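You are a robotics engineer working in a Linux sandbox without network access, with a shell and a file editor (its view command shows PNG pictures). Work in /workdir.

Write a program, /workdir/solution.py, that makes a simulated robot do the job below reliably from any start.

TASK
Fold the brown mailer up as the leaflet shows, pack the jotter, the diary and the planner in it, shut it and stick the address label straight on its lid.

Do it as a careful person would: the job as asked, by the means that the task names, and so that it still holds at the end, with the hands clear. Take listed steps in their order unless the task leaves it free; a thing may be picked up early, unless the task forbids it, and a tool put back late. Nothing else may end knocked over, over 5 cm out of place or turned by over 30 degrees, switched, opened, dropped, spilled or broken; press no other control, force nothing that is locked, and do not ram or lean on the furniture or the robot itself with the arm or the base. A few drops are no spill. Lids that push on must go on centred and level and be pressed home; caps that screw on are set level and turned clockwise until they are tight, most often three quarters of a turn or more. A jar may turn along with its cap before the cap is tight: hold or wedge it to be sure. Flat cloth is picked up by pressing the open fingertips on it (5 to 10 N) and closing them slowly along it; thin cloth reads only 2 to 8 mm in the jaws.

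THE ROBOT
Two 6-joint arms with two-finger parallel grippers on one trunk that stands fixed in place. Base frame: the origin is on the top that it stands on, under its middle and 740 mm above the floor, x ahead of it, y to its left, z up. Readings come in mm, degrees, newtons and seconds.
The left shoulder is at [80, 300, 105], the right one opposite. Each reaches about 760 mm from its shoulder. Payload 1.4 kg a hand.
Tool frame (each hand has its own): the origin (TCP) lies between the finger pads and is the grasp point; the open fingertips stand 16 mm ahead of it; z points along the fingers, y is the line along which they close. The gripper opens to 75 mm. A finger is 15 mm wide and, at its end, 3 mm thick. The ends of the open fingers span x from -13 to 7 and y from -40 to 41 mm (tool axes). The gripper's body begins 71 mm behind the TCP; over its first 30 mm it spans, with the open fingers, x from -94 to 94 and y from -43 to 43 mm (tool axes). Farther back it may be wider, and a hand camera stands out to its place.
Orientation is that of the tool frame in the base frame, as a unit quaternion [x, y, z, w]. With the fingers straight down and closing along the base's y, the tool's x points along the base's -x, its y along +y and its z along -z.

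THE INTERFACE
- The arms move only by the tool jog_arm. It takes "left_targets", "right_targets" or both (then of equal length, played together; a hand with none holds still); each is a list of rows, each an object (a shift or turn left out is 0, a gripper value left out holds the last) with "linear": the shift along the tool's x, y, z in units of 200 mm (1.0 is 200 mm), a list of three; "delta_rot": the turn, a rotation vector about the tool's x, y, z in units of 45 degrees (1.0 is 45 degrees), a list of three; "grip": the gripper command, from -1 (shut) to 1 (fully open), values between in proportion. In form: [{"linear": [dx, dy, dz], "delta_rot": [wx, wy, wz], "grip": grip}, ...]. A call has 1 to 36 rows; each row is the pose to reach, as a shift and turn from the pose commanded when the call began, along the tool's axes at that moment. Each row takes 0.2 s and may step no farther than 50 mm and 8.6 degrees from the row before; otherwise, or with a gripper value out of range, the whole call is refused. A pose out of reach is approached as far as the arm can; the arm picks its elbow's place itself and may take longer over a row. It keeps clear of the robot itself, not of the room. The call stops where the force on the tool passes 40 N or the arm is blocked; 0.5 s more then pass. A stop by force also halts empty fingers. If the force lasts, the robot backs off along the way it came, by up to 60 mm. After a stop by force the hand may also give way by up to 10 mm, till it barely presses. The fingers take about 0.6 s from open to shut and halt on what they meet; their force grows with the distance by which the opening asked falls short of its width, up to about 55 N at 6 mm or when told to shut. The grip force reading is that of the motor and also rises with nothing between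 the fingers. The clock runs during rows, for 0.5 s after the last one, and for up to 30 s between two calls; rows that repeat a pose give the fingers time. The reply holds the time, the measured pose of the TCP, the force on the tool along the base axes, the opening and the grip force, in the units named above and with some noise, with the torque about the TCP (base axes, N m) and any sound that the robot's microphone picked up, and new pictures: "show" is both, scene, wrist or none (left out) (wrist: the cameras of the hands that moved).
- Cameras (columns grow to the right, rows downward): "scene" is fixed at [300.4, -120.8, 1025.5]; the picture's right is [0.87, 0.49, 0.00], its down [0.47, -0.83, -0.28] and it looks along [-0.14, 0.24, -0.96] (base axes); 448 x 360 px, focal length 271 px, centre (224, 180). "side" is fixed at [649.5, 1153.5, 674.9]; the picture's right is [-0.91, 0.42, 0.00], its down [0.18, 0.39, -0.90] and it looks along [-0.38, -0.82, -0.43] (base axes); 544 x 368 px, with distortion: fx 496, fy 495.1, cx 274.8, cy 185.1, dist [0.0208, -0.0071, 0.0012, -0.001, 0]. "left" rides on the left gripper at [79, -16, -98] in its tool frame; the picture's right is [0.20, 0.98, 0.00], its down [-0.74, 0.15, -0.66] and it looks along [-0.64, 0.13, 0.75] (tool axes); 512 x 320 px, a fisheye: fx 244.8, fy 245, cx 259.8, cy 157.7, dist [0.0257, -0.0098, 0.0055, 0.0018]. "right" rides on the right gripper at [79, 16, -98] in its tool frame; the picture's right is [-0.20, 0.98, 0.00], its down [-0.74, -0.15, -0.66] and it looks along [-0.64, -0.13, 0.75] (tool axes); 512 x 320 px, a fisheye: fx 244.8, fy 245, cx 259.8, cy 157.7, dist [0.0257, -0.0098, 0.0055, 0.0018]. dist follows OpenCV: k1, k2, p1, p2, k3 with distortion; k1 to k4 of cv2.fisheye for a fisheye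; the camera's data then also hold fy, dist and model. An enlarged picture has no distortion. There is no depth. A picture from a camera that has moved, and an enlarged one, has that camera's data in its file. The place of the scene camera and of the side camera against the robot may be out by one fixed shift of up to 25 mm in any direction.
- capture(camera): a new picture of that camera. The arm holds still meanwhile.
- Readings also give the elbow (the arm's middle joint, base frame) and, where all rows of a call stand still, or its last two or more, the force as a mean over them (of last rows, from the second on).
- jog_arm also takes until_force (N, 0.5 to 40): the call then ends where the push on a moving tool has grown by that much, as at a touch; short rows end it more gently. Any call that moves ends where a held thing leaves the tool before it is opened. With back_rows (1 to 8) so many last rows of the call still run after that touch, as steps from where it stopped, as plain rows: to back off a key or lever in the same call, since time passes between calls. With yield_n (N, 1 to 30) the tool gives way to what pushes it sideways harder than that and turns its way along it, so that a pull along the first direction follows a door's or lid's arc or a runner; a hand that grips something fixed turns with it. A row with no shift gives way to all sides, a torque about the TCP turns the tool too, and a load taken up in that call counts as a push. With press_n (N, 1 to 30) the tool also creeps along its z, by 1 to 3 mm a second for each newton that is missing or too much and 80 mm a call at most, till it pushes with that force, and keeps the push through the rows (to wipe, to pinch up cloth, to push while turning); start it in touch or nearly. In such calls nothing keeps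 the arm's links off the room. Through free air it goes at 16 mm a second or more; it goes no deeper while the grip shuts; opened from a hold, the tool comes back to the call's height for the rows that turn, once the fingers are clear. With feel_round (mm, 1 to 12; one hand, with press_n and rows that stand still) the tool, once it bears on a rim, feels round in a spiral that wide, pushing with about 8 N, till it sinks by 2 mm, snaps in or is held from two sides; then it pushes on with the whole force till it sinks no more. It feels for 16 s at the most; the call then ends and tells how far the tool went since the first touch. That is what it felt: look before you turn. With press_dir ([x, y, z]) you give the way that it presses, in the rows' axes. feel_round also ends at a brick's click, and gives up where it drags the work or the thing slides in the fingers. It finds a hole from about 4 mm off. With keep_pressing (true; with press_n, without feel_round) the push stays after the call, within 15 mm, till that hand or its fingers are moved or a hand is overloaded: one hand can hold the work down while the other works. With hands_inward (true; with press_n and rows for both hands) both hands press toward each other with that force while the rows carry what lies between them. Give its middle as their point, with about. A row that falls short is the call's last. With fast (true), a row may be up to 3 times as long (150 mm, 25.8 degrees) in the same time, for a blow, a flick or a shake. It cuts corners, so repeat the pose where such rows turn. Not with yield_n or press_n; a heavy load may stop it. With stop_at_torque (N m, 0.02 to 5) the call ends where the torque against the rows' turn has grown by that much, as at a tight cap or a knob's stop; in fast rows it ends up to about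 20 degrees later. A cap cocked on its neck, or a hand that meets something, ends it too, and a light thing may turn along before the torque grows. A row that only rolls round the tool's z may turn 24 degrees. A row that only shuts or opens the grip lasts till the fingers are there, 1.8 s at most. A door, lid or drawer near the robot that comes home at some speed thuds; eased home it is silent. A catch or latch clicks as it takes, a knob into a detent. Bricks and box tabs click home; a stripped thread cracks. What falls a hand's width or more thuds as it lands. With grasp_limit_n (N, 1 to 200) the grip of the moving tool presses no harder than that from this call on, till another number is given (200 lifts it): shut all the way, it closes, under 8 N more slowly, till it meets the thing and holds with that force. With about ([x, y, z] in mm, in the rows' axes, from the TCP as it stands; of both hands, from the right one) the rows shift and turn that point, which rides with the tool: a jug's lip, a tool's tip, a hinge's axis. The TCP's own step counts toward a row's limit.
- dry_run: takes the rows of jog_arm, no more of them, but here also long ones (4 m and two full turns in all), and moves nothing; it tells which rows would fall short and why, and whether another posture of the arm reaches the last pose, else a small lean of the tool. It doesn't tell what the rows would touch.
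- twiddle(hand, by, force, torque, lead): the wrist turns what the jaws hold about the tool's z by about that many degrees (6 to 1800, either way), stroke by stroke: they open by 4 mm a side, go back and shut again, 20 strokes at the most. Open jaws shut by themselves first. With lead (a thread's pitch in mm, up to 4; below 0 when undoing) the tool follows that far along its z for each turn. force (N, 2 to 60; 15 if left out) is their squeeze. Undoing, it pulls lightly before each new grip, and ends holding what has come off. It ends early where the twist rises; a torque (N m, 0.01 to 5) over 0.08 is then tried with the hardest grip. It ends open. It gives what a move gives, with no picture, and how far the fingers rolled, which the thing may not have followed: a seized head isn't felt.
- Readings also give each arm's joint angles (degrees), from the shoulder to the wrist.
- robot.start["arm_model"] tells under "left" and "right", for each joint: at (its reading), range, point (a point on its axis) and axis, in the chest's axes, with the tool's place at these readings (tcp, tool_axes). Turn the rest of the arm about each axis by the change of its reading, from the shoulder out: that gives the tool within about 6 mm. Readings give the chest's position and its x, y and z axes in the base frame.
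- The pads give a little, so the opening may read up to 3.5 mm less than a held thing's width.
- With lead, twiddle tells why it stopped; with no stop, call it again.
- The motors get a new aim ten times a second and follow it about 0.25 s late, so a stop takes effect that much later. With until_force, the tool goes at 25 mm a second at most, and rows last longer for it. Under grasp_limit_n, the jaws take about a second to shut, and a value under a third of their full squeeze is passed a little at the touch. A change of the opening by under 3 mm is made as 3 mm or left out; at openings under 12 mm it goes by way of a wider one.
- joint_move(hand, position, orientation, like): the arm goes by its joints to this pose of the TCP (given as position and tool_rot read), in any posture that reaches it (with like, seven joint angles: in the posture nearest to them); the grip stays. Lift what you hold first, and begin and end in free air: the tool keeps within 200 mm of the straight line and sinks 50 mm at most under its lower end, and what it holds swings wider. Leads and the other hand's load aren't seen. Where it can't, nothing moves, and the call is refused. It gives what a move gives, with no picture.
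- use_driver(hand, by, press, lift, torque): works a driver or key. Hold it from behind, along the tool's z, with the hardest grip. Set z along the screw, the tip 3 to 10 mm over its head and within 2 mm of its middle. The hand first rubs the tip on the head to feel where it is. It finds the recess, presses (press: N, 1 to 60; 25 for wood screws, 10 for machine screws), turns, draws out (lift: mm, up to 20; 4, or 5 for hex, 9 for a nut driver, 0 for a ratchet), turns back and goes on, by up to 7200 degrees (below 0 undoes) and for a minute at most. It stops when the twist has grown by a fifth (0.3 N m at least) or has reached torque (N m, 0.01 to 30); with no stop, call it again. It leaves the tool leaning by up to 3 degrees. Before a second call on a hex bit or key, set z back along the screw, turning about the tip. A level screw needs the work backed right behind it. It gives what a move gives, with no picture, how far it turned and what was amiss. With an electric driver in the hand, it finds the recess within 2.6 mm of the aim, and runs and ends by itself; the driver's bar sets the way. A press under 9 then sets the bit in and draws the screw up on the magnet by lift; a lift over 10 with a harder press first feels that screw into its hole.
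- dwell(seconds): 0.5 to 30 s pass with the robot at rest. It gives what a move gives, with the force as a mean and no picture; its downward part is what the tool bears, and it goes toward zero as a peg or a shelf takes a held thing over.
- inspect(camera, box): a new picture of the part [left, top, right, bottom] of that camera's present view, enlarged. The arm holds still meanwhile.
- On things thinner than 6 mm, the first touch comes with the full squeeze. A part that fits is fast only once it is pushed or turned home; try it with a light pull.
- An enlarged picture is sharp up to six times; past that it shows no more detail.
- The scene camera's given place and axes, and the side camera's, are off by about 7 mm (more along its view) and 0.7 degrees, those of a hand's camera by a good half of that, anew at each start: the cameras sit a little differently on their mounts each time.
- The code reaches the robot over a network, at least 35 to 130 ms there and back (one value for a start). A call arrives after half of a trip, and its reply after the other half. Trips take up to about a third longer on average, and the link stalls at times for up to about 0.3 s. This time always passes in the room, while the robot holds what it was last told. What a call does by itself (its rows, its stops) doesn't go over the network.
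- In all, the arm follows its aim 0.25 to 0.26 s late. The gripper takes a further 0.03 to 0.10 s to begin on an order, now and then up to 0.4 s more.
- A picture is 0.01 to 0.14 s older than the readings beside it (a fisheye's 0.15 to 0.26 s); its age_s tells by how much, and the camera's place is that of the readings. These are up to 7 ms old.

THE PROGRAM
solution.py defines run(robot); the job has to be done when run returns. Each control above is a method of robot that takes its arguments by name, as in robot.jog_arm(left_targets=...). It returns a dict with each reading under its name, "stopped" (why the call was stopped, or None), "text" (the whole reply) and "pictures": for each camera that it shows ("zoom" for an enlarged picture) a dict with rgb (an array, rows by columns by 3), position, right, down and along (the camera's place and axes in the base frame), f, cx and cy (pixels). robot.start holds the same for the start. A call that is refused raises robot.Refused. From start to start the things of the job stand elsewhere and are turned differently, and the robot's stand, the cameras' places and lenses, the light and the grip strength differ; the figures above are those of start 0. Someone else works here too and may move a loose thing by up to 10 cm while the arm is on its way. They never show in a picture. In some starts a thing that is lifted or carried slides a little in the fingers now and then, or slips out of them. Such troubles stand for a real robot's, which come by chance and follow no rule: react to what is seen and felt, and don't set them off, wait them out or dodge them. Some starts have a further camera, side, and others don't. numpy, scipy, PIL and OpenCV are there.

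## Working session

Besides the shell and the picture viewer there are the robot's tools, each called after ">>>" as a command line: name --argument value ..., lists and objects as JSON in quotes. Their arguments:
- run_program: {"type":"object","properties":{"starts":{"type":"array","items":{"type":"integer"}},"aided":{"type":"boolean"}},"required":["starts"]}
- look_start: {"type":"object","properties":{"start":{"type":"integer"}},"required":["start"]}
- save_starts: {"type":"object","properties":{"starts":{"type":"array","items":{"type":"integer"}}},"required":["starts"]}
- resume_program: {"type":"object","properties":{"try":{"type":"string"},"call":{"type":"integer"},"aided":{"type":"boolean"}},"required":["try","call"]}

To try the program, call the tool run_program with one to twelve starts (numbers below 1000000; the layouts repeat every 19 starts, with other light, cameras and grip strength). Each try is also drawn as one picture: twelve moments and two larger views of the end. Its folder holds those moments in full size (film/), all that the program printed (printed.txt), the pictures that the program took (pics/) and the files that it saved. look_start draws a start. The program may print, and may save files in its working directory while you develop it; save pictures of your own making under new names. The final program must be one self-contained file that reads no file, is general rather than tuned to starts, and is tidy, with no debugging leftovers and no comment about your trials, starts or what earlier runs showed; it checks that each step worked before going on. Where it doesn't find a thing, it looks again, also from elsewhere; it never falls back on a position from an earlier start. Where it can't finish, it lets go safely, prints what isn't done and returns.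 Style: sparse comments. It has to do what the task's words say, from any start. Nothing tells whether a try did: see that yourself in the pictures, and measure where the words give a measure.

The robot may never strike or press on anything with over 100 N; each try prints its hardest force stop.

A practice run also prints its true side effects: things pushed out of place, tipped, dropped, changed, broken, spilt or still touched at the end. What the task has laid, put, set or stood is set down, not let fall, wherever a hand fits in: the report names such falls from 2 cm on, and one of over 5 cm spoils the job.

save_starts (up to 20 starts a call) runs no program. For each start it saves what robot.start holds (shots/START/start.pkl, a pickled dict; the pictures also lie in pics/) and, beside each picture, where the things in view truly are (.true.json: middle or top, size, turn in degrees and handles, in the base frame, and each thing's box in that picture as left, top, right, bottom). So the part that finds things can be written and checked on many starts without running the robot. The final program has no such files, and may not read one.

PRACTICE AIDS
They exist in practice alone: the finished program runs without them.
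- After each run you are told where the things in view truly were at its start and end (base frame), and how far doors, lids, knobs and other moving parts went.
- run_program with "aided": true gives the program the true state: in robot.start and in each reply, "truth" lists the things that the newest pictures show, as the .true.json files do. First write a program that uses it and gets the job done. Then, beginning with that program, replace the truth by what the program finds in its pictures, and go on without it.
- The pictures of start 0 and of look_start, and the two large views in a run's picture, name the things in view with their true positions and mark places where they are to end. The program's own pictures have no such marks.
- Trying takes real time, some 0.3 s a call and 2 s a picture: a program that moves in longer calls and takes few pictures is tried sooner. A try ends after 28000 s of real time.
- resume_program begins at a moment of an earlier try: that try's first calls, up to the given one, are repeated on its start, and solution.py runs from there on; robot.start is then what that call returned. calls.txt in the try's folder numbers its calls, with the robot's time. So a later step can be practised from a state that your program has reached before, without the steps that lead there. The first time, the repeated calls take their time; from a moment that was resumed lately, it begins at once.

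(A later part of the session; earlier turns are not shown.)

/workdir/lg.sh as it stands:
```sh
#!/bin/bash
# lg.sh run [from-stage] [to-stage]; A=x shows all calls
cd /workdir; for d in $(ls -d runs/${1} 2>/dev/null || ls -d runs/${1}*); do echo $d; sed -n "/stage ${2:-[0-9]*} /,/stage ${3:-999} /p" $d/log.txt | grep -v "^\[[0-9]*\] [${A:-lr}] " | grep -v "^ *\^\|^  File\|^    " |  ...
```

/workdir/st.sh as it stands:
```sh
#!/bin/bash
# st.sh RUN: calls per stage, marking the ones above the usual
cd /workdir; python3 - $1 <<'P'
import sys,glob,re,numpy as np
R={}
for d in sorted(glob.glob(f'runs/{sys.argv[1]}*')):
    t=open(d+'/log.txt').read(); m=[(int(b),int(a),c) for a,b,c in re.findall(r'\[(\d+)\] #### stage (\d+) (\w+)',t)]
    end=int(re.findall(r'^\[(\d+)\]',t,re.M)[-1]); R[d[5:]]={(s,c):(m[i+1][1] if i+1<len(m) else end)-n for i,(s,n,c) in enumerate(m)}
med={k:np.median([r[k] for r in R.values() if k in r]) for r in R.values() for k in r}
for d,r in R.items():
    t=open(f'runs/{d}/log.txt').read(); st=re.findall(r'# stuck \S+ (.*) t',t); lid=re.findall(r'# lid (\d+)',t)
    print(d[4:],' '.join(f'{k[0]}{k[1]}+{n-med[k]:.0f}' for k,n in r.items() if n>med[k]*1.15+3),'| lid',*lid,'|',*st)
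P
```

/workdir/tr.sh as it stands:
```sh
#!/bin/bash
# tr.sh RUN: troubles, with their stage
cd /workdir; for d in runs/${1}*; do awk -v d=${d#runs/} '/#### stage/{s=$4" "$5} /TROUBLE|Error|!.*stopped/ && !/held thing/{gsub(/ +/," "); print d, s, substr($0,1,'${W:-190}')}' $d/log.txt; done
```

```bash
cd /workdir && ./tr.sh 089; ./st.sh 089; ./lg.sh 089_start171 27 99
```

```text
089_start169 1 clear_table [115] ! 271.0 [12, -177, 43] e [2, 8, 10] 4 F [1, 1, 5] o 59.7 {'stopped': 'stopped in row 1 (right hand): the force on the tool passed its limit at 49 N (the reading'}
089_start171 28 lay_label [468] ! 1395.7 [367, 172, 178] e [-103, -368, -12] 80 F [0, -1, -2] o 12.2 {'stopped': 'the controller broke the call off; the robot may have moved'}
089_start171 28 lay_label [471] ! 1405.2 [406, 210, 184] e [-64, -330, -6] 67 F [3, -2, 0] o 12.2 {'stopped': 'the controller broke the call off; the robot may have moved'}
089_start171 28 lay_label [474] ! 1414.5 [453, 284, 191] e [-17, -256, 1] 48 F [2, -1, 1] o 12.2 {'stopped': 'the controller broke the call off; the robot may have moved'}
089_start171 28 lay_label [475] # TROUBLE no free way for the left arm
089_start171 28 lay_label [483] ! 1430.7 [469, 354, 203] e [-1, -186, 13] 31 F [-3, 0, -2] o 31.9 {'stopped': 'the controller broke the call off; the robot may have moved'}
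089_start171 28 lay_label [486] ! 1440.2 [480, 485, 195] e [10, -55, 5] 9 F [1, 1, 1] o 31.9 {'stopped': 'the controller broke the call off; the robot may have moved'}
089_start171 29 press_label [495] ! 1457.0 [402, 215, 137] e [121, 88, 20] 45 F [0, 0, 0] o 0.0 {'stopped': 'the controller broke the call off; the robot may have moved'}
089_start171 29 press_label [498] ! 1466.0 [344, 157, 125] e [63, 30, 9] 21 F [-2, 1, -1] o 0.0 {'stopped': 'the controller broke the call off; the robot may have moved'}
089_start171 29 press_label [501] ! 1475.0 [293, 129, 118] e [12, 2, 1] 4 F [0, 1, -1] o 0.0 {'stopped': 'the controller broke the call off; the robot may have moved'}
089_start171 29 press_label [502] # TROUBLE no free way for the left arm
089_start171 29 press_label [514] ! 1496.0 [406, 217, 139] e [125, 90, 22] 46 F [-1, 0, 0] o 0.0 {'stopped': 'the controller broke the call off; the robot may have moved'}
089_start171 29 press_label [517] ! 1504.8 [358, 171, 128] e [77, 44, 12] 28 F [-1, 1, -1] o 0.0 {'stopped': 'the controller broke the call off; the robot may have moved'}
089_start171 29 press_label [520] ! 1513.5 [318, 143, 122] e [37, 16, 5] 12 F [-2, 1, -1] o 0.0 {'stopped': 'the controller broke the call off; the robot may have moved'}
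089_start171 29 press_label [521] # TROUBLE no free way for the left arm
089_start171 29 press_label [534] ! 1533.8 [433, 260, 147] e [152, 133, 30] 59 F [1, 0, 1] o 0.0 {'stopped': 'the controller broke the call off; the robot may have moved'}
089_start171 29 press_label [537] ! 1541.8 [436, 263, 147] e [155, 136, 30] 60 F [0, 0, 0] o 0.0 {'stopped': 'the controller broke the call off; the robot may have moved'}
089_start171 29 press_label [540] ! 1549.5 [441, 274, 147] e [160, 147, 30] 63 F [-2, 1, -1] o 0.0 {'stopped': 'the controller broke the call off; the robot may have moved'}
089_start171 29 press_label [541] # TROUBLE no free way for the left arm
start168  | lid 91 | (0,-1,0) -1
start169 1clear_table+72 | lid 88 | (0,1,0) 1
start170 18pack+13 | lid 91 | (3,1,0) -2
start171 28lay_label+21 29press_label+13 | lid 91 |
start172  | lid 91 | (-1,0,0) -1
start173 1clear_table+16 2raise_front+19 | lid 92 | (-5,3,0) 1
start174  | lid 91 | (0,1,0) 0
start175 1clear_table+16 | lid 93 | (-2,-1,0) -1
start176  | lid 91 | (-1,3,0) -1
start177 1clear_table+10 2raise_front+30 | lid 89 | (1,0,0) 2
start178  | lid 91 | (1,-3,0) 1
start179 1clear_table+42 16roll_side+6 | lid 93 | (1,0,0) -1
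runs/089_start171
[440] stage 27 fetch_label 00:28:26
[440] pinch 90 40
[443] label close 0.64 (7,-2,0) 1
[450] look (243,108,0) 58 f=89 b=91 l=92 w+=103 | m4 err (1,0,-0) 0 
[453] in place 5.47 5.35 0.1
[455] held label 0.65 (-5,-0,0) 5
[455] stage 28 lay_label 00:28:45
[468] ! 1395.7 [367, 172, 178] e [-103, -368, -12] 80 F [0, -1, -2] o 12.2 {'stopped': 'the controller broke the call off; the robot may have moved'}
[471] ! 1405.2 [406, 210, 184] e [-64, -330, -6] 67 F [3, -2, 0] o 12.2 {'stopped': 'the controller broke the call off; the robot may have moved'}
[474] ! 1414.5 [453, 284, 191] e [-17, -256, 1] 48 F [2, -1, 1] o 12.2 {'stopped': 'the controller broke the call off; the robot may have moved'}
[475] TROUBLE no free way for the left arm
[483] ! 1430.7 [469, 354, 203] e [-1, -186, 13] 31 F [-3, 0, -2] o 31.9 {'stopped': 'the controller broke the call off; the robot may have moved'}
[486] ! 1440.2 [480, 485, 195] e [10, -55, 5] 9 F [1, 1, 1] o 31.9 {'stopped': 'the controller broke the call off; the robot may have moved'}
[491] look (242,108,0) 58 b=91 l=92 w-=103 | m4 err (1,0,-0) 0 
[491] stage 29 press_label 02:26:22
[492] look (242,108,0) 58 b=91 l=92 w-=103 | m4 err (1,0,-0) -0 
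[495] ! 1457.0 [402, 215, 137] e [121, 88, 20] 45 F [0, 0, 0] o 0.0 {'stopped': 'the controller broke the call off; the robot may have moved'}
[498] ! 1466.0 [344, 157, 125] e [63, 30, 9] 21 F [-2, 1, -1] o 0.0 {'stopped': 'the controller broke the call off; the robot may have moved'}
[501] ! 1475.0 [293, 129, 118] e [12, 2, 1] 4 F [0, 1, -1] o 0.0 {'stopped': 'the controller broke the call off; the robot may have moved'}
[502] TROUBLE no free way for the left arm
[510] look (242,108,0) 58 b=91 l=92 w-=103 | m4 err (1,0,-0) -0 
[511] look (242,108,0) 58 b=91 l=92 w-=103 | m4 err (1,0,-0) 0 
[514] ! 1496.0 [406, 217, 139] e [125, 90, 22] 46 F [-1, 0, 0] o 0.0 {'stopped': 'the controller broke the call off; the robot may have moved'}
[517] ! 1504.8 [358, 171, 128] e [77, 44, 12] 28 F [-1, 1, -1] o 0.0 {'stopped': 'the controller broke the call off; the robot may have moved'}
[520] ! 1513.5 [318, 143, 122] e [37, 16, 5] 12 F [-2, 1, -1] o 0.0 {'stopped': 'the controller broke the call off; the robot may have moved'}
[521] TROUBLE no free way for the left arm
[530] look (242,108,0) 58 b=91 l=92 w-=103 | m4 err (1,0,-0) -0 
[531] look (242,108,0) 58 b=91 l=92 w-=103 | m4 err (1,0,-0) -0 
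[534] ! 1533.8 [433, 260, 147] e [152, 133, 30] 59 F [1, 0, 1] o 0.0 {'stopped': 'the controller broke the call off; the robot may have moved'}
[537] ! 1541.8 [436, 263, 147] e [155, 136, 30] 60 F [0, 0, 0] o 0.0 {'stopped': 'the controller broke the call off; the robot may have moved'}
[540] ! 1549.5 [441, 274, 147] e [160, 147, 30] 63 F [-2, 1, -1] o 0.0 {'stopped': 'the controller broke the call off; the robot may have moved'}
[541] TROUBLE no free way for the left arm
[541] Traceback (most recent call last):
<run_path>.Trouble: no free way for the left arm
 06:09:17
```

```bash
cd /workdir && wc -l src/*.py && cat final.py && cat src/main.py
```

```text
   222 src/arm.py
   224 src/arm0.py
   107 src/base.py
    59 src/camera.py
    73 src/clear.py
    46 src/dev.py
    38 src/dev1.py
   145 src/dev2.py
   106 src/eyes.py
   178 src/fit.py
  1012 src/job.py
    62 src/kin.py
    91 src/mailer.py
    13 src/main.py
    77 src/match.py
     1 src/model.py
    43 src/oldkin.py
    56 src/solids.py
  2553 total
"""Builds the finished solution.py."""
import re, py_compile
parts = [open(f'src/{f}.py').read().strip('\n') for f in 'base kin solids mailer camera fit match arm eyes job main'.split()]
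text = '\n\n\n'.join(parts) + '\n'
text = ''.join(l for l in text.splitlines(True) if not re.search(r'self\.note\(|spot_\w+\.score = |import least_squares', l))
assert 'note(' not in text and '.score' not in text
open('solution.py', 'w').write(text)
py_compile.compile('solution.py', doraise=True)
print(len(text.splitlines()), 'lines')
def run(robot):
    job = Job(robot)
    todo = job.plan()
    try:
        for part, steps in list(todo.items()):
            for step in steps:
                job.attempt(*step)
            del todo[part]
        print('The mailer is folded, packed, shut and labelled.')
    except Exception as trouble:
        print(f'Stopped: {trouble}. Not done: {", ".join(todo)}.')
        job.free(job.right)
        job.free(job.left)
```

```bash
cd /workdir && ls runs/089_start171 runs/089_start171/pics | tail -30; sed -n 450,545p runs/089_start171/calls.txt | cut -c1-260
```

```text
488_zoom.json
488_zoom.png
493_zoom.json
493_zoom.png
496_left.json
496_left.png
503_zoom.json
503_zoom.png
507_zoom.json
507_zoom.png
509_zoom.json
509_zoom.png
545_zoom.json
545_zoom.png
546_zoom.json
546_zoom.png
547_zoom.json
547_zoom.png
564_zoom.json
564_zoom.png
565_zoom.json
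565_zoom.png
566_zoom.json
566_zoom.png
585_zoom.json
585_zoom.png
586_zoom.json
586_zoom.png
587_zoom.json
587_zoom.png
450 1350.8 s inspect
451 1358.9 s jog_arm
452 1362.5 s jog_arm
453 1362.6 s inspect
454 1363.8 s jog_arm
455 1364.0 s inspect
456 1364.9 s jog_arm
457 1367.1 s jog_arm
458 1368.4 s jog_arm
459 1373.3 s jog_arm
460 1375.3 s jog_arm
461 1377.1 s jog_arm
462 1378.6 s jog_arm
463 1381.2 s jog_arm
464 1382.5 s jog_arm
465 1383.5 s jog_arm
466 1388.5 s jog_arm
467 1395.7 s dwell
468 1398.8 s jog_arm
469 1405.2 s dwell
470 1408.3 s jog_arm
471 1414.5 s dwell
472 1417.5 s jog_arm
473 1418.6 s jog_arm
474 1419.8 s jog_arm
475 1420.9 s jog_arm
476 1421.9 s jog_arm
477 1423.0 s jog_arm
478 1424.2 s jog_arm
479 1430.7 s dwell
480 1433.8 s jog_arm
481 1440.2 s dwell
482 1443.3 s jog_arm
483 1447.8 s jog_arm
484 1448.8 s jog_arm
485 1448.9 s inspect
486 1449.3 s inspect
487 1449.6 s inspect
488 1451.2 s jog_arm
489 1457.0 s dwell
490 1460.0 s jog_arm
491 1466.0 s dwell
492 1469.0 s jog_arm
493 1475.0 s dwell
494 1478.0 s jog_arm
495 1479.1 s jog_arm
496 1480.3 s jog_arm
497 1481.4 s jog_arm
498 1482.6 s jog_arm
499 1483.9 s jog_arm
500 1487.7 s jog_arm
501 1487.9 s inspect
502 1488.3 s inspect
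503 1488.6 s inspect
504 1490.3 s jog_arm
505 1496.0 s dwell
506 1499.1 s jog_arm
507 1504.8 s dwell
508 1507.9 s jog_arm
509 1513.5 s dwell
510 1516.5 s jog_arm
511 1517.6 s jog_arm
512 1518.8 s jog_arm
513 1519.9 s jog_arm
514 1520.9 s jog_arm
515 1522.0 s jog_arm
516 1523.2 s jog_arm
517 1526.3 s jog_arm
518 1526.4 s inspect
519 1526.8 s inspect
520 1527.1 s inspect
521 1528.5 s jog_arm
522 1533.8 s dwell
523 1536.8 s jog_arm
524 1541.8 s dwell
525 1544.8 s jog_arm
526 1549.5 s dwell
527 1552.5 s jog_arm
528 1553.8 s jog_arm
529 1555.0 s jog_arm
530 1556.1 s jog_arm
531 1557.1 s jog_arm
532 1558.2 s jog_arm
533 1559.4 s jog_arm
534 1560.9 s jog_arm
```

```bash
cd /workdir && cat src/arm.py
```

```text
class Trouble(Exception):
    pass


class Arm:
    """Poses are the true ones: the motors' readings, corrected by the offsets that the hand camera has shown."""

    SPEED = vec(1, 1, 1, 0.6, 0.6, 0.4)

    def __init__(self, rig, side):
        self.rig, self.side = rig, side
        self.kin = Kinematics(rig.start['arm_model'][side], np.array(rig.start['chest position']))
        self.offsets, self.place, self.mount = np.zeros(6), np.eye(4), np.eye(4)
        self.load, self.bears = np.zeros((0, 4)), False
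        self.read(rig.start)
        self.told, self.goal = self.shown, self.T

    def read(self, reply):
        s = self.side + '_'
        if s + 'position' in reply:
            self.shown = pose(reply[s + 'position'], Rot.from_quat(reply[s + 'tool_rot']).as_matrix())
            self.q = self.kin.inverse(self.shown)[0]
            self.opening = reply[s + 'opening']

    @property
    def T(self):
        return self.forward(self.q)

    @property
    def lag(self):
        return gap(self.T, self.goal)[0]

    def forward(self, q):
        return self.place @ self.kin.forward(q + self.offsets)

    def solve(self, G):
        """The motors' angles for a pose, and their margin to the limits (below 0: out of reach)."""
        q, stretch = self.kin.inverse(inv(self.place) @ np.asarray(G))
        q = q - self.offsets
        return q, np.minimum(stretch, np.minimum(q - self.kin.lo, self.kin.hi - q).min(-1))

    def balls(self, q=None, opening=None):
        q = self.q if q is None else q
        hand = np.vstack([hand_balls(self.side, self.opening if opening is None else opening), self.load])
        return np.concatenate([moved(self.forward(q), hand), link_balls(self.kin, q + self.offsets)], -2)

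    def clearance(self, q, solids, opening=None, slim=0, alone=False):
        """The least distance from all else; the upper arm, whose place is well known, may count as slimmer."""
        balls, others = self.balls(q, opening), self.rig.columns[self.other.side]
        balls[..., -16:-10, 3] -= slim
        others = others if alone else np.vstack([self.other.balls(), others])
        hand = moved(self.kin.forward(q), hand_balls(self.side, self.opening if opening is None else opening))
        joints, t = self.kin.skeleton(q)[..., :2, None, :], np.linspace(0, 0.6, 6)[:, None]
        upper = joints[..., 0, :, :] * (1 - t) + joints[..., 1, :, :] * t
        own = solid_gaps(self.rig.feet, np.concatenate([hand, balls[..., :-16, :]], -2)).min(-1)
        hand[..., -1, 3] += 11  # the robot keeps its camera farther from the upper arm
        own = np.minimum(own, ball_gap(hand, np.concatenate([upper, np.where(t, 43, 50) + 0 * upper[..., :1]], -1)))
        return np.minimum(np.minimum(solid_gaps(solids, balls).min(-1), own), ball_gap(balls, others) - 15)

    def follow(self, path, widths=None, hold=0, **how):
        """Plays a path of true poses."""
        q, margin = self.solve(path)
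        if margin.min() < -12:
            raise Trouble(f'out of reach for the {self.side} arm')
        for _ in range(4):
            q[:, 3:] = np.clip(q, self.kin.lo + 3, self.kin.hi - 3)[:, 3:]
            near = self.forward(q)
            near[:, :3, 3] = np.array(path)[:, :3, 3]
            q = self.solve(near)[0]
        todo = list(zip(self.kin.forward(np.clip(q, self.kin.lo + 2.5, self.kin.hi - 2.5)), widths or [None] * len(q)))
        todo += todo[-1:] * hold
        self.goal, misses = path[-1], 0
        while todo:
            todo = [(P, width) for (A, _), (B, width) in zip([(self.told, None)] + todo, todo) for P in stepped([A, B], 48, 8.3)]
            part, back = todo[:36], inv(self.told)
            rows = [{'linear': ((back @ P)[:3, 3] / 200).tolist(), 'delta_rot': (rotvec((back @ P)[:3, :3]) / 45).tolist(),
                     **jaws(width)} for P, width in part]
            reply = self.rig.call('jog_arm', **{self.side + '_targets': rows}, **how)
            why = reply['stopped'] or next((text for key, text in reply.items() if 'out of reach' in key), None)
            if not why:
                self.told, todo = part[-1][0], todo[36:]
                continue
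            row = int((re.findall(r'row (\d+)', why) or [1])[0])
            self.told, todo, misses = self.shown, todo[row:], misses + 1
            if 'held thing left' in why and not self.bears:
                continue
            if reply['stopped'] or misses > 5 or np.max(gap(self.shown, part[row - 1][0])) > (15 if todo else 7):
                self.goal = self.T
                raise Trouble(f'the {self.side} arm: {why}')

    def line(self, *goals, step=15, turn=6, width=None, hold=0, **how):
        path = stepped([self.goal, *goals], step, turn)
        self.follow(path, [width] * len(path), hold, **how)

    def back_along(self, path, most=99):
        reached = int(np.argmin([sum(gap(P, self.T)) for P in path]))
        self.follow(path[reached::-1][:most])

    def grip(self, width, hold=0, **how):
        for _ in range(3):
            if not self.rig.call('jog_arm', **{self.side + '_targets': [jaws(width)] * (1 + hold)}, **how)['stopped']:
                break
            self.told, self.goal = self.shown, self.T
        return self.opening

    def settle(self, within=1.5, times=3):
        for _ in range(times):
            d, a = gap(self.T, self.goal)
            if d < within and a < within:
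                break
            self.told = self.shown
            self.follow([self.goal], hold=1)

    def route(self, q0, q1, solids, opening, berth):
        """A way through joint space that keeps its distance, by two trees grown toward each other."""
        ends = np.array([q0, q1])
        room = self.clearance(ends, solids, opening, 0.8 * berth) - 1

        def length(a, b):
            return np.linalg.norm((a - b) * self.SPEED, axis=-1)

        def free(a, b):
            q = np.linspace(a, b, 2 + int(length(a, b) / 1.5))
            need = np.minimum(berth, (room + 0.8 * np.maximum(length(q[:, None], ends) - 2, 0)).min(-1))
            bad = self.clearance(q, solids, opening, 0.8 * berth) < need
            return q[:bad.argmax()] if bad.any() else q, not bad.any()

        way = [q0, q1] if free(q0, q1)[1] else None
        trees, random = ([[q0]], [[q1]]), self.rig.random
        for i in range(250):
            if way:
                break
            target = q0 + random.random() * (q1 - q0) + random.normal(size=6) * (8 + i / 10) / self.SPEED
            target = np.clip(target, self.kin.lo + 5, self.kin.hi - 5)
            branches = []
            for tree in trees[::1 if i % 2 else -1]:
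                branch = tree[length(np.array([b[-1] for b in tree]), target).argmin()]
                part, reached = free(branch[-1], target)
                if len(part) < 3 and not reached:
                    break
                target = part[-1]
                tree.append(branch + [target])
                branches.append(tree[-1])
            if len(branches) == 2 and reached:
                way = trees[0][-1] + trees[1][-1][-2::-1]
        if not way:
            return self.route(q0, q1, solids, opening, berth - 11) if berth > 11 else None
        for _ in range(3 if len(way) > 2 else 0):
            fine = np.vstack([np.linspace(a, b, 3, endpoint=False) for a, b in zip(way, way[1:])] + [way[-1]])[::-1]
            way, i = [fine[0]], 0
            while i < len(fine) - 1:
                i = next((j for j in range(len(fine) - 1, i + 1, -1) if free(fine[i], fine[j])[1]), i + 1)
                way.append(fine[i])
        return way if np.allclose(way[0], q0) else way[::-1]

    def travel(self, G, width=None):
        q1, margin = self.solve(G)
        if margin < 0:
            raise Trouble(f'out of reach for the {self.side} arm')
        if width is not None and abs(width - self.opening) > 4:
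            self.grip(width)
        for berth in (25, 25, 38):
            self.told = self.shown
            way = self.route(self.q, q1, self.rig.solids(), self.opening, berth)
            if not way:
                continue
            path = [self.T]
            for a, b in zip(way, way[1:]):
                n = 2 + int(np.abs((b - a) * self.SPEED).max() / 2.5)
                path += list(self.forward(a + (b - a) * np.sin(np.linspace(0, math.pi / 2, n)[1:, None]) ** 2))
            try:
                self.follow(path[1:])
                return self.settle(2.5, 2)
            except Trouble:
                self.back_along(path, 12)
        raise Trouble(f'no free way for the {self.side} arm')

    def eased(self, G, margin=7):
        """The pose, leaned outward about the TCP as far as the wrist needs."""
        for _ in range(3):
            over = self.solve(G)[0][3] - self.kin.hi[3] + margin
            if over > 0:
                across = unit(np.cross(G[:3, 3] - self.kin.foot, EZ))
                G = pose(G[:3, 3], rot(across, 0.8 * over) @ G[:3, :3])
        return G

    def withdraw(self, distance=50, width=None):
        self.line(self.eased(self.goal @ pose((0, 0, -distance))), width=width)


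def jaws(width):
    return {} if width is None else {'grip': float(np.clip(width / 37.5 - 1, -1, 1))}


def stepped(poses, step, turn):
    path = []
    for A, B in zip(poses, poses[1:]):
        d, a = gap(A, B)
        n = max(1, math.ceil(d / step), math.ceil(a / turn))
        path += [blend(A, B, (i + 1) / n) for i in range(n)]
    return path


class Rig:
    def __init__(self, robot):
        self.robot, self.start, self.random, self.heard = robot, robot.start, np.random.default_rng(0), ''
        self.left, self.right = self.arms = Arm(self, 'left'), Arm(self, 'right')
        self.left.other, self.right.other = self.right, self.left
        self.columns = {a.side: np.array([(*a.kin.foot[:2], z, 60) for z in (20, 60, 100)]) for a in self.arms}
        self.feet = [block(pose(a.kin.foot), (-37, 37), (-105, 105), 0, 64) for a in self.arms]

    def call(self, name, **arguments):
        try:
            reply = getattr(self.robot, name)(**arguments)
        except self.robot.Refused as refusal:
            reply = {**self.robot.dwell(seconds=0.5), 'stopped': str(refusal)}
        self.heard += reply.get('heard') or ''
        for arm in self.arms:
            arm.read(reply)
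            if f'({arm.side} hand)' in (reply.get('stopped') or ''):
                arm.told = arm.shown
        return reply
```

```bash
cd /workdir && A=x W=260 ./lg.sh 089_start171 27 29 | head -90; grep -l "broke the call" runs/*/printed.txt
```

```text
runs/089_start171
[440] stage 27 fetch_label 00:28:26
[440] pinch 90 40
[441] l 1334.2 [219, 217, 111] e [0, 0, 0] 0 F [0, 0, 0] o 33.1 
[442] l 1339.7 [81, 489, 151] e [1, 0, -1] 0 F [2, -1, -2] o 33.1 
[443] label close 0.64 (7,-2,0) 1
[444] l 1341.9 [80, 463, 110] e [0, 0, -1] 0 F [1, 0, 1] o 33.1 
[445] l 1343.7 [78, 488, 81] e [-2, 0, -1] 0 F [3, -2, 2] o 33.1 
[446] l 1344.8 [81, 489, 81] e [0, 0, 0] 0 F [-2, 1, -1] o 33.1 
[447] l 1345.8 [81, 490, 83] e [1, 1, 2] 1 F [-1, -2, 4] o 0.0 
[448] l 1347.9 [81, 490, 101] e [1, 1, 0] 0 F [0, -1, -2] o 0.0 
[449] l 1350.7 [102, 489, 151] e [1, 0, 0] 1 F [-2, 2, -3] o 0.0 
[450] look (243,108,0) 58 f=89 b=91 l=92 w+=103 | m4 err (1,0,-0) 0 
[451] l 1358.9 [274, 183, 127] e [70, 87, 12] 25 F [1, 1, 0] o 0.0 
[452] l 1362.5 [205, 96, 117] e [1, 0, 2] 0 F [2, 1, -1] o 0.0 
[453] in place 5.47 5.35 0.1
[454] l 1363.8 [203, 96, 116] e [0, 0, 1] 0 F [0, 0, 1] o 0.0 
[455] held label 0.65 (-5,-0,0) 5
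[455] stage 28 lay_label 00:28:45
[456] l 1364.9 [202, 94, 110] e [1, 0, 1] 1 F [-3, -2, 2] o 0.0 
[457] l 1367.1 [202, 94, 79] e [1, 0, 0] 1 F [0, 0, 2] o 0.0 
[458] r 1368.4 [499, -270, 190] e [-1, 0, 0] 0 F [1, 0, 1] o 0.0 
[459] r 1373.3 [275, 87, 114] e [2, 0, 1] 0 F [0, 0, -1] o 0.0 
[460] r 1375.3 [263, 104, 83] e [1, 1, 3] 0 F [4, 3, 5] o 0.0 
[461] r 1377.1 [263, 105, 82] e [0, 1, 3] 0 F [1, -1, 6] o 0.0 
[462] l 1378.6 [202, 95, 83] e [1, 0, 1] 1 F [1, -1, -2] o 12.2 
[463] l 1381.2 [178, 112, 82] e [1, 0, 0] 1 F [1, -2, -3] o 12.2 
[464] l 1382.5 [177, 112, 122] e [0, 0, 0] 1 F [1, 0, -2] o 12.2 
[465] r 1383.5 [263, 105, 104] e [0, 1, -4] 0 F [-2, -3, -2] o 0.0 
[466] r 1388.5 [501, -269, 191] e [1, 1, 1] 0 F [4, 1, 2] o 0.0 
[468] ! 1395.7 [367, 172, 178] e [-103, -368, -12] 80 F [0, -1, -2] o 12.2 {'stopped': 'the controller broke the call off; the robot may have moved'}
[469] l 1398.8 [232, 112, 146] e [0, 0, 0] 0 F [0, -2, 2] o 12.2 
[471] ! 1405.2 [406, 210, 184] e [-64, -330, -6] 67 F [3, -2, 0] o 12.2 {'stopped': 'the controller broke the call off; the robot may have moved'}
[472] l 1408.3 [282, 124, 160] e [1, 1, -1] 0 F [2, -2, 1] o 12.2 
[474] ! 1414.5 [453, 284, 191] e [-17, -256, 1] 48 F [2, -1, 1] o 12.2 {'stopped': 'the controller broke the call off; the robot may have moved'}
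[475] l 1417.5 [325, 143, 170] e [0, 0, 0] 0 F [2, -2, 2] o 12.2 
[475] TROUBLE no free way for the left arm
[476] r 1418.6 [501, -269, 191] e [1, 1, 1] 0 F [0, 1, 0] o 20.1 
[477] r 1419.8 [479, -270, 223] e [1, 1, 0] 0 F [-2, -1, -3] o 20.1 
[478] r 1420.9 [498, -270, 192] e [-2, 0, 2] 0 F [0, 0, 2] o 20.1 
[479] r 1421.9 [500, -270, 189] e [0, 0, -1] 0 F [-1, 1, 0] o 20.1 
[480] l 1423.0 [325, 143, 169] e [0, 0, 0] 0 F [1, -1, 1] o 31.9 
[481] l 1424.2 [295, 146, 196] e [0, 0, 0] 0 F [1, -1, -1] o 31.9 
[483] ! 1430.7 [469, 354, 203] e [-1, -186, 13] 31 F [-3, 0, -2] o 31.9 {'stopped': 'the controller broke the call off; the robot may have moved'}
[484] l 1433.8 [358, 182, 202] e [0, -1, 0] 0 F [1, -1, 2] o 31.9 
[486] ! 1440.2 [480, 485, 195] e [10, -55, 5] 9 F [1, 1, 1] o 31.9 {'stopped': 'the controller broke the call off; the robot may have moved'}
[487] l 1443.3 [431, 265, 203] e [0, 0, -1] 0 F [2, -1, 2] o 31.9 
[488] l 1447.8 [470, 540, 192] e [0, 0, 2] 1 F [-3, -1, -1] o 31.9 
[489] l 1448.8 [470, 540, 190] e [0, 0, 0] 0 F [-3, -2, 0] o 31.9 
[491] look (242,108,0) 58 b=91 l=92 w-=103 | m4 err (1,0,-0) 0 
[491] stage 29 press_label 02:26:22
```

```bash
cd /workdir && ls -la --time-style=full-iso runs/089_start171 runs/089_start171/film | head -40; tail -30 runs/089_start171/printed.txt | cut -c1-300; ls runs | tail -16; ls -la --time-style=full-iso runs/089_start171/pics | tail -24
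```

```text
runs/089_start171:
total 5372
drwxr-xr-x   4 agent agent    4096 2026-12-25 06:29:42.976810950 +0000 .
drwxr-xr-x 197 agent agent    4096 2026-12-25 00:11:42.835854339 +0000 ..
-rw-r--r--   1 agent agent   10662 1970-01-01 00:00:00.000000000 +0000 calls.txt
-rw-r--r--   1 agent agent 1317193 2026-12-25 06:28:49.625722979 +0000 ck.pkl
drwxr-xr-x   2 agent agent    4096 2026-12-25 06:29:42.880810946 +0000 film
-rw-r--r--   1 agent agent 1201641 1970-01-01 00:00:00.000000000 +0000 film.png
-rw-r--r--   1 agent agent 2787669 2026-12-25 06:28:49.664808701 +0000 log.pkl
-rw-r--r--   1 agent agent   38460 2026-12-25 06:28:49.536808696 +0000 log.txt
drwxr-xr-x   2 agent agent   12288 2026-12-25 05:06:26.298788458 +0000 pics
-rw-r--r--   1 agent agent       4 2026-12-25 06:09:17.788759274 +0000 printed.txt
-rw-r--r--   1 agent agent  101652 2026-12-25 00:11:14.106989911 +0000 solution.py

runs/089_start171/film:
total 2252
drwxr-xr-x 2 agent agent   4096 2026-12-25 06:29:42.880810946 +0000 .
drwxr-xr-x 4 agent agent   4096 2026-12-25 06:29:42.976810950 +0000 ..
-rw-r--r-- 1 agent agent 222086 1970-01-01 00:00:00.000000000 +0000 00_0s.png
-rw-r--r-- 1 agent agent 181790 1970-01-01 00:00:00.000000000 +0000 01_36s.png
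-rw-r--r-- 1 agent agent 190505 1970-01-01 00:00:00.000000000 +0000 02_86s.png
-rw-r--r-- 1 agent agent 188489 1970-01-01 00:00:00.000000000 +0000 03_134s.png
-rw-r--r-- 1 agent agent 179520 1970-01-01 00:00:00.000000000 +0000 04_220s.png
-rw-r--r-- 1 agent agent 185648 1970-01-01 00:00:00.000000000 +0000 05_315s.png
-rw-r--r-- 1 agent agent 185555 1970-01-01 00:00:00.000000000 +0000 06_541s.png
-rw-r--r-- 1 agent agent 182918 1970-01-01 00:00:00.000000000 +0000 07_749s.png
-rw-r--r-- 1 agent agent 181084 1970-01-01 00:00:00.000000000 +0000 08_983s.png
-rw-r--r-- 1 agent agent 174874 1970-01-01 00:00:00.000000000 +0000 09_1151s.png
-rw-r--r-- 1 agent agent 176397 1970-01-01 00:00:00.000000000 +0000 10_1359s.png
-rw-r--r-- 1 agent agent 218466 1970-01-01 00:00:00.000000000 +0000 11_1561s.png
EXC
088_start164
088_start165
088_start166
088_start167
089_start168
089_start169
089_start170
089_start171
089_start172
089_start173
089_start174
089_start175
089_start176
089_start177
089_start178
089_start179
-rw-r--r-- 1 agent agent    194 1970-01-01 00:00:00.000000000 +0000 503_zoom.json
-rw-r--r-- 1 agent agent 181587 1970-01-01 00:00:00.000000000 +0000 503_zoom.png
-rw-r--r-- 1 agent agent    193 1970-01-01 00:00:00.000000000 +0000 507_zoom.json
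-rw-r--r-- 1 agent agent 195085 1970-01-01 00:00:00.000000000 +0000 507_zoom.png
-rw-r--r-- 1 agent agent    194 1970-01-01 00:00:00.000000000 +0000 509_zoom.json
-rw-r--r-- 1 agent agent 208123 1970-01-01 00:00:00.000000000 +0000 509_zoom.png
-rw-r--r-- 1 agent agent    194 1970-01-01 00:00:00.000000000 +0000 545_zoom.json
-rw-r--r-- 1 agent agent 186147 1970-01-01 00:00:00.000000000 +0000 545_zoom.png
-rw-r--r-- 1 agent agent    194 1970-01-01 00:00:00.000000000 +0000 546_zoom.json
-rw-r--r-- 1 agent agent 192397 1970-01-01 00:00:00.000000000 +0000 546_zoom.png
-rw-r--r-- 1 agent agent    194 1970-01-01 00:00:00.000000000 +0000 547_zoom.json
-rw-r--r-- 1 agent agent 192242 1970-01-01 00:00:00.000000000 +0000 547_zoom.png
-rw-r--r-- 1 agent agent    194 1970-01-01 00:00:00.000000000 +0000 564_zoom.json
-rw-r--r-- 1 agent agent 186236 1970-01-01 00:00:00.000000000 +0000 564_zoom.png
-rw-r--r-- 1 agent agent    194 1970-01-01 00:00:00.000000000 +0000 565_zoom.json
-rw-r--r-- 1 agent agent 192256 1970-01-01 00:00:00.000000000 +0000 565_zoom.png
-rw-r--r-- 1 agent agent    194 1970-01-01 00:00:00.000000000 +0000 566_zoom.json
-rw-r--r-- 1 agent agent 192339 1970-01-01 00:00:00.000000000 +0000 566_zoom.png
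-rw-r--r-- 1 agent agent    194 1970-01-01 00:00:00.000000000 +0000 585_zoom.json
-rw-r--r-- 1 agent agent 185929 1970-01-01 00:00:00.000000000 +0000 585_zoom.png
-rw-r--r-- 1 agent agent    194 1970-01-01 00:00:00.000000000 +0000 586_zoom.json
-rw-r--r-- 1 agent agent 192442 1970-01-01 00:00:00.000000000 +0000 586_zoom.png
-rw-r--r-- 1 agent agent    194 1970-01-01 00:00:00.000000000 +0000 587_zoom.json
-rw-r--r-- 1 agent agent 192239 1970-01-01 00:00:00.000000000 +0000 587_zoom.png
```

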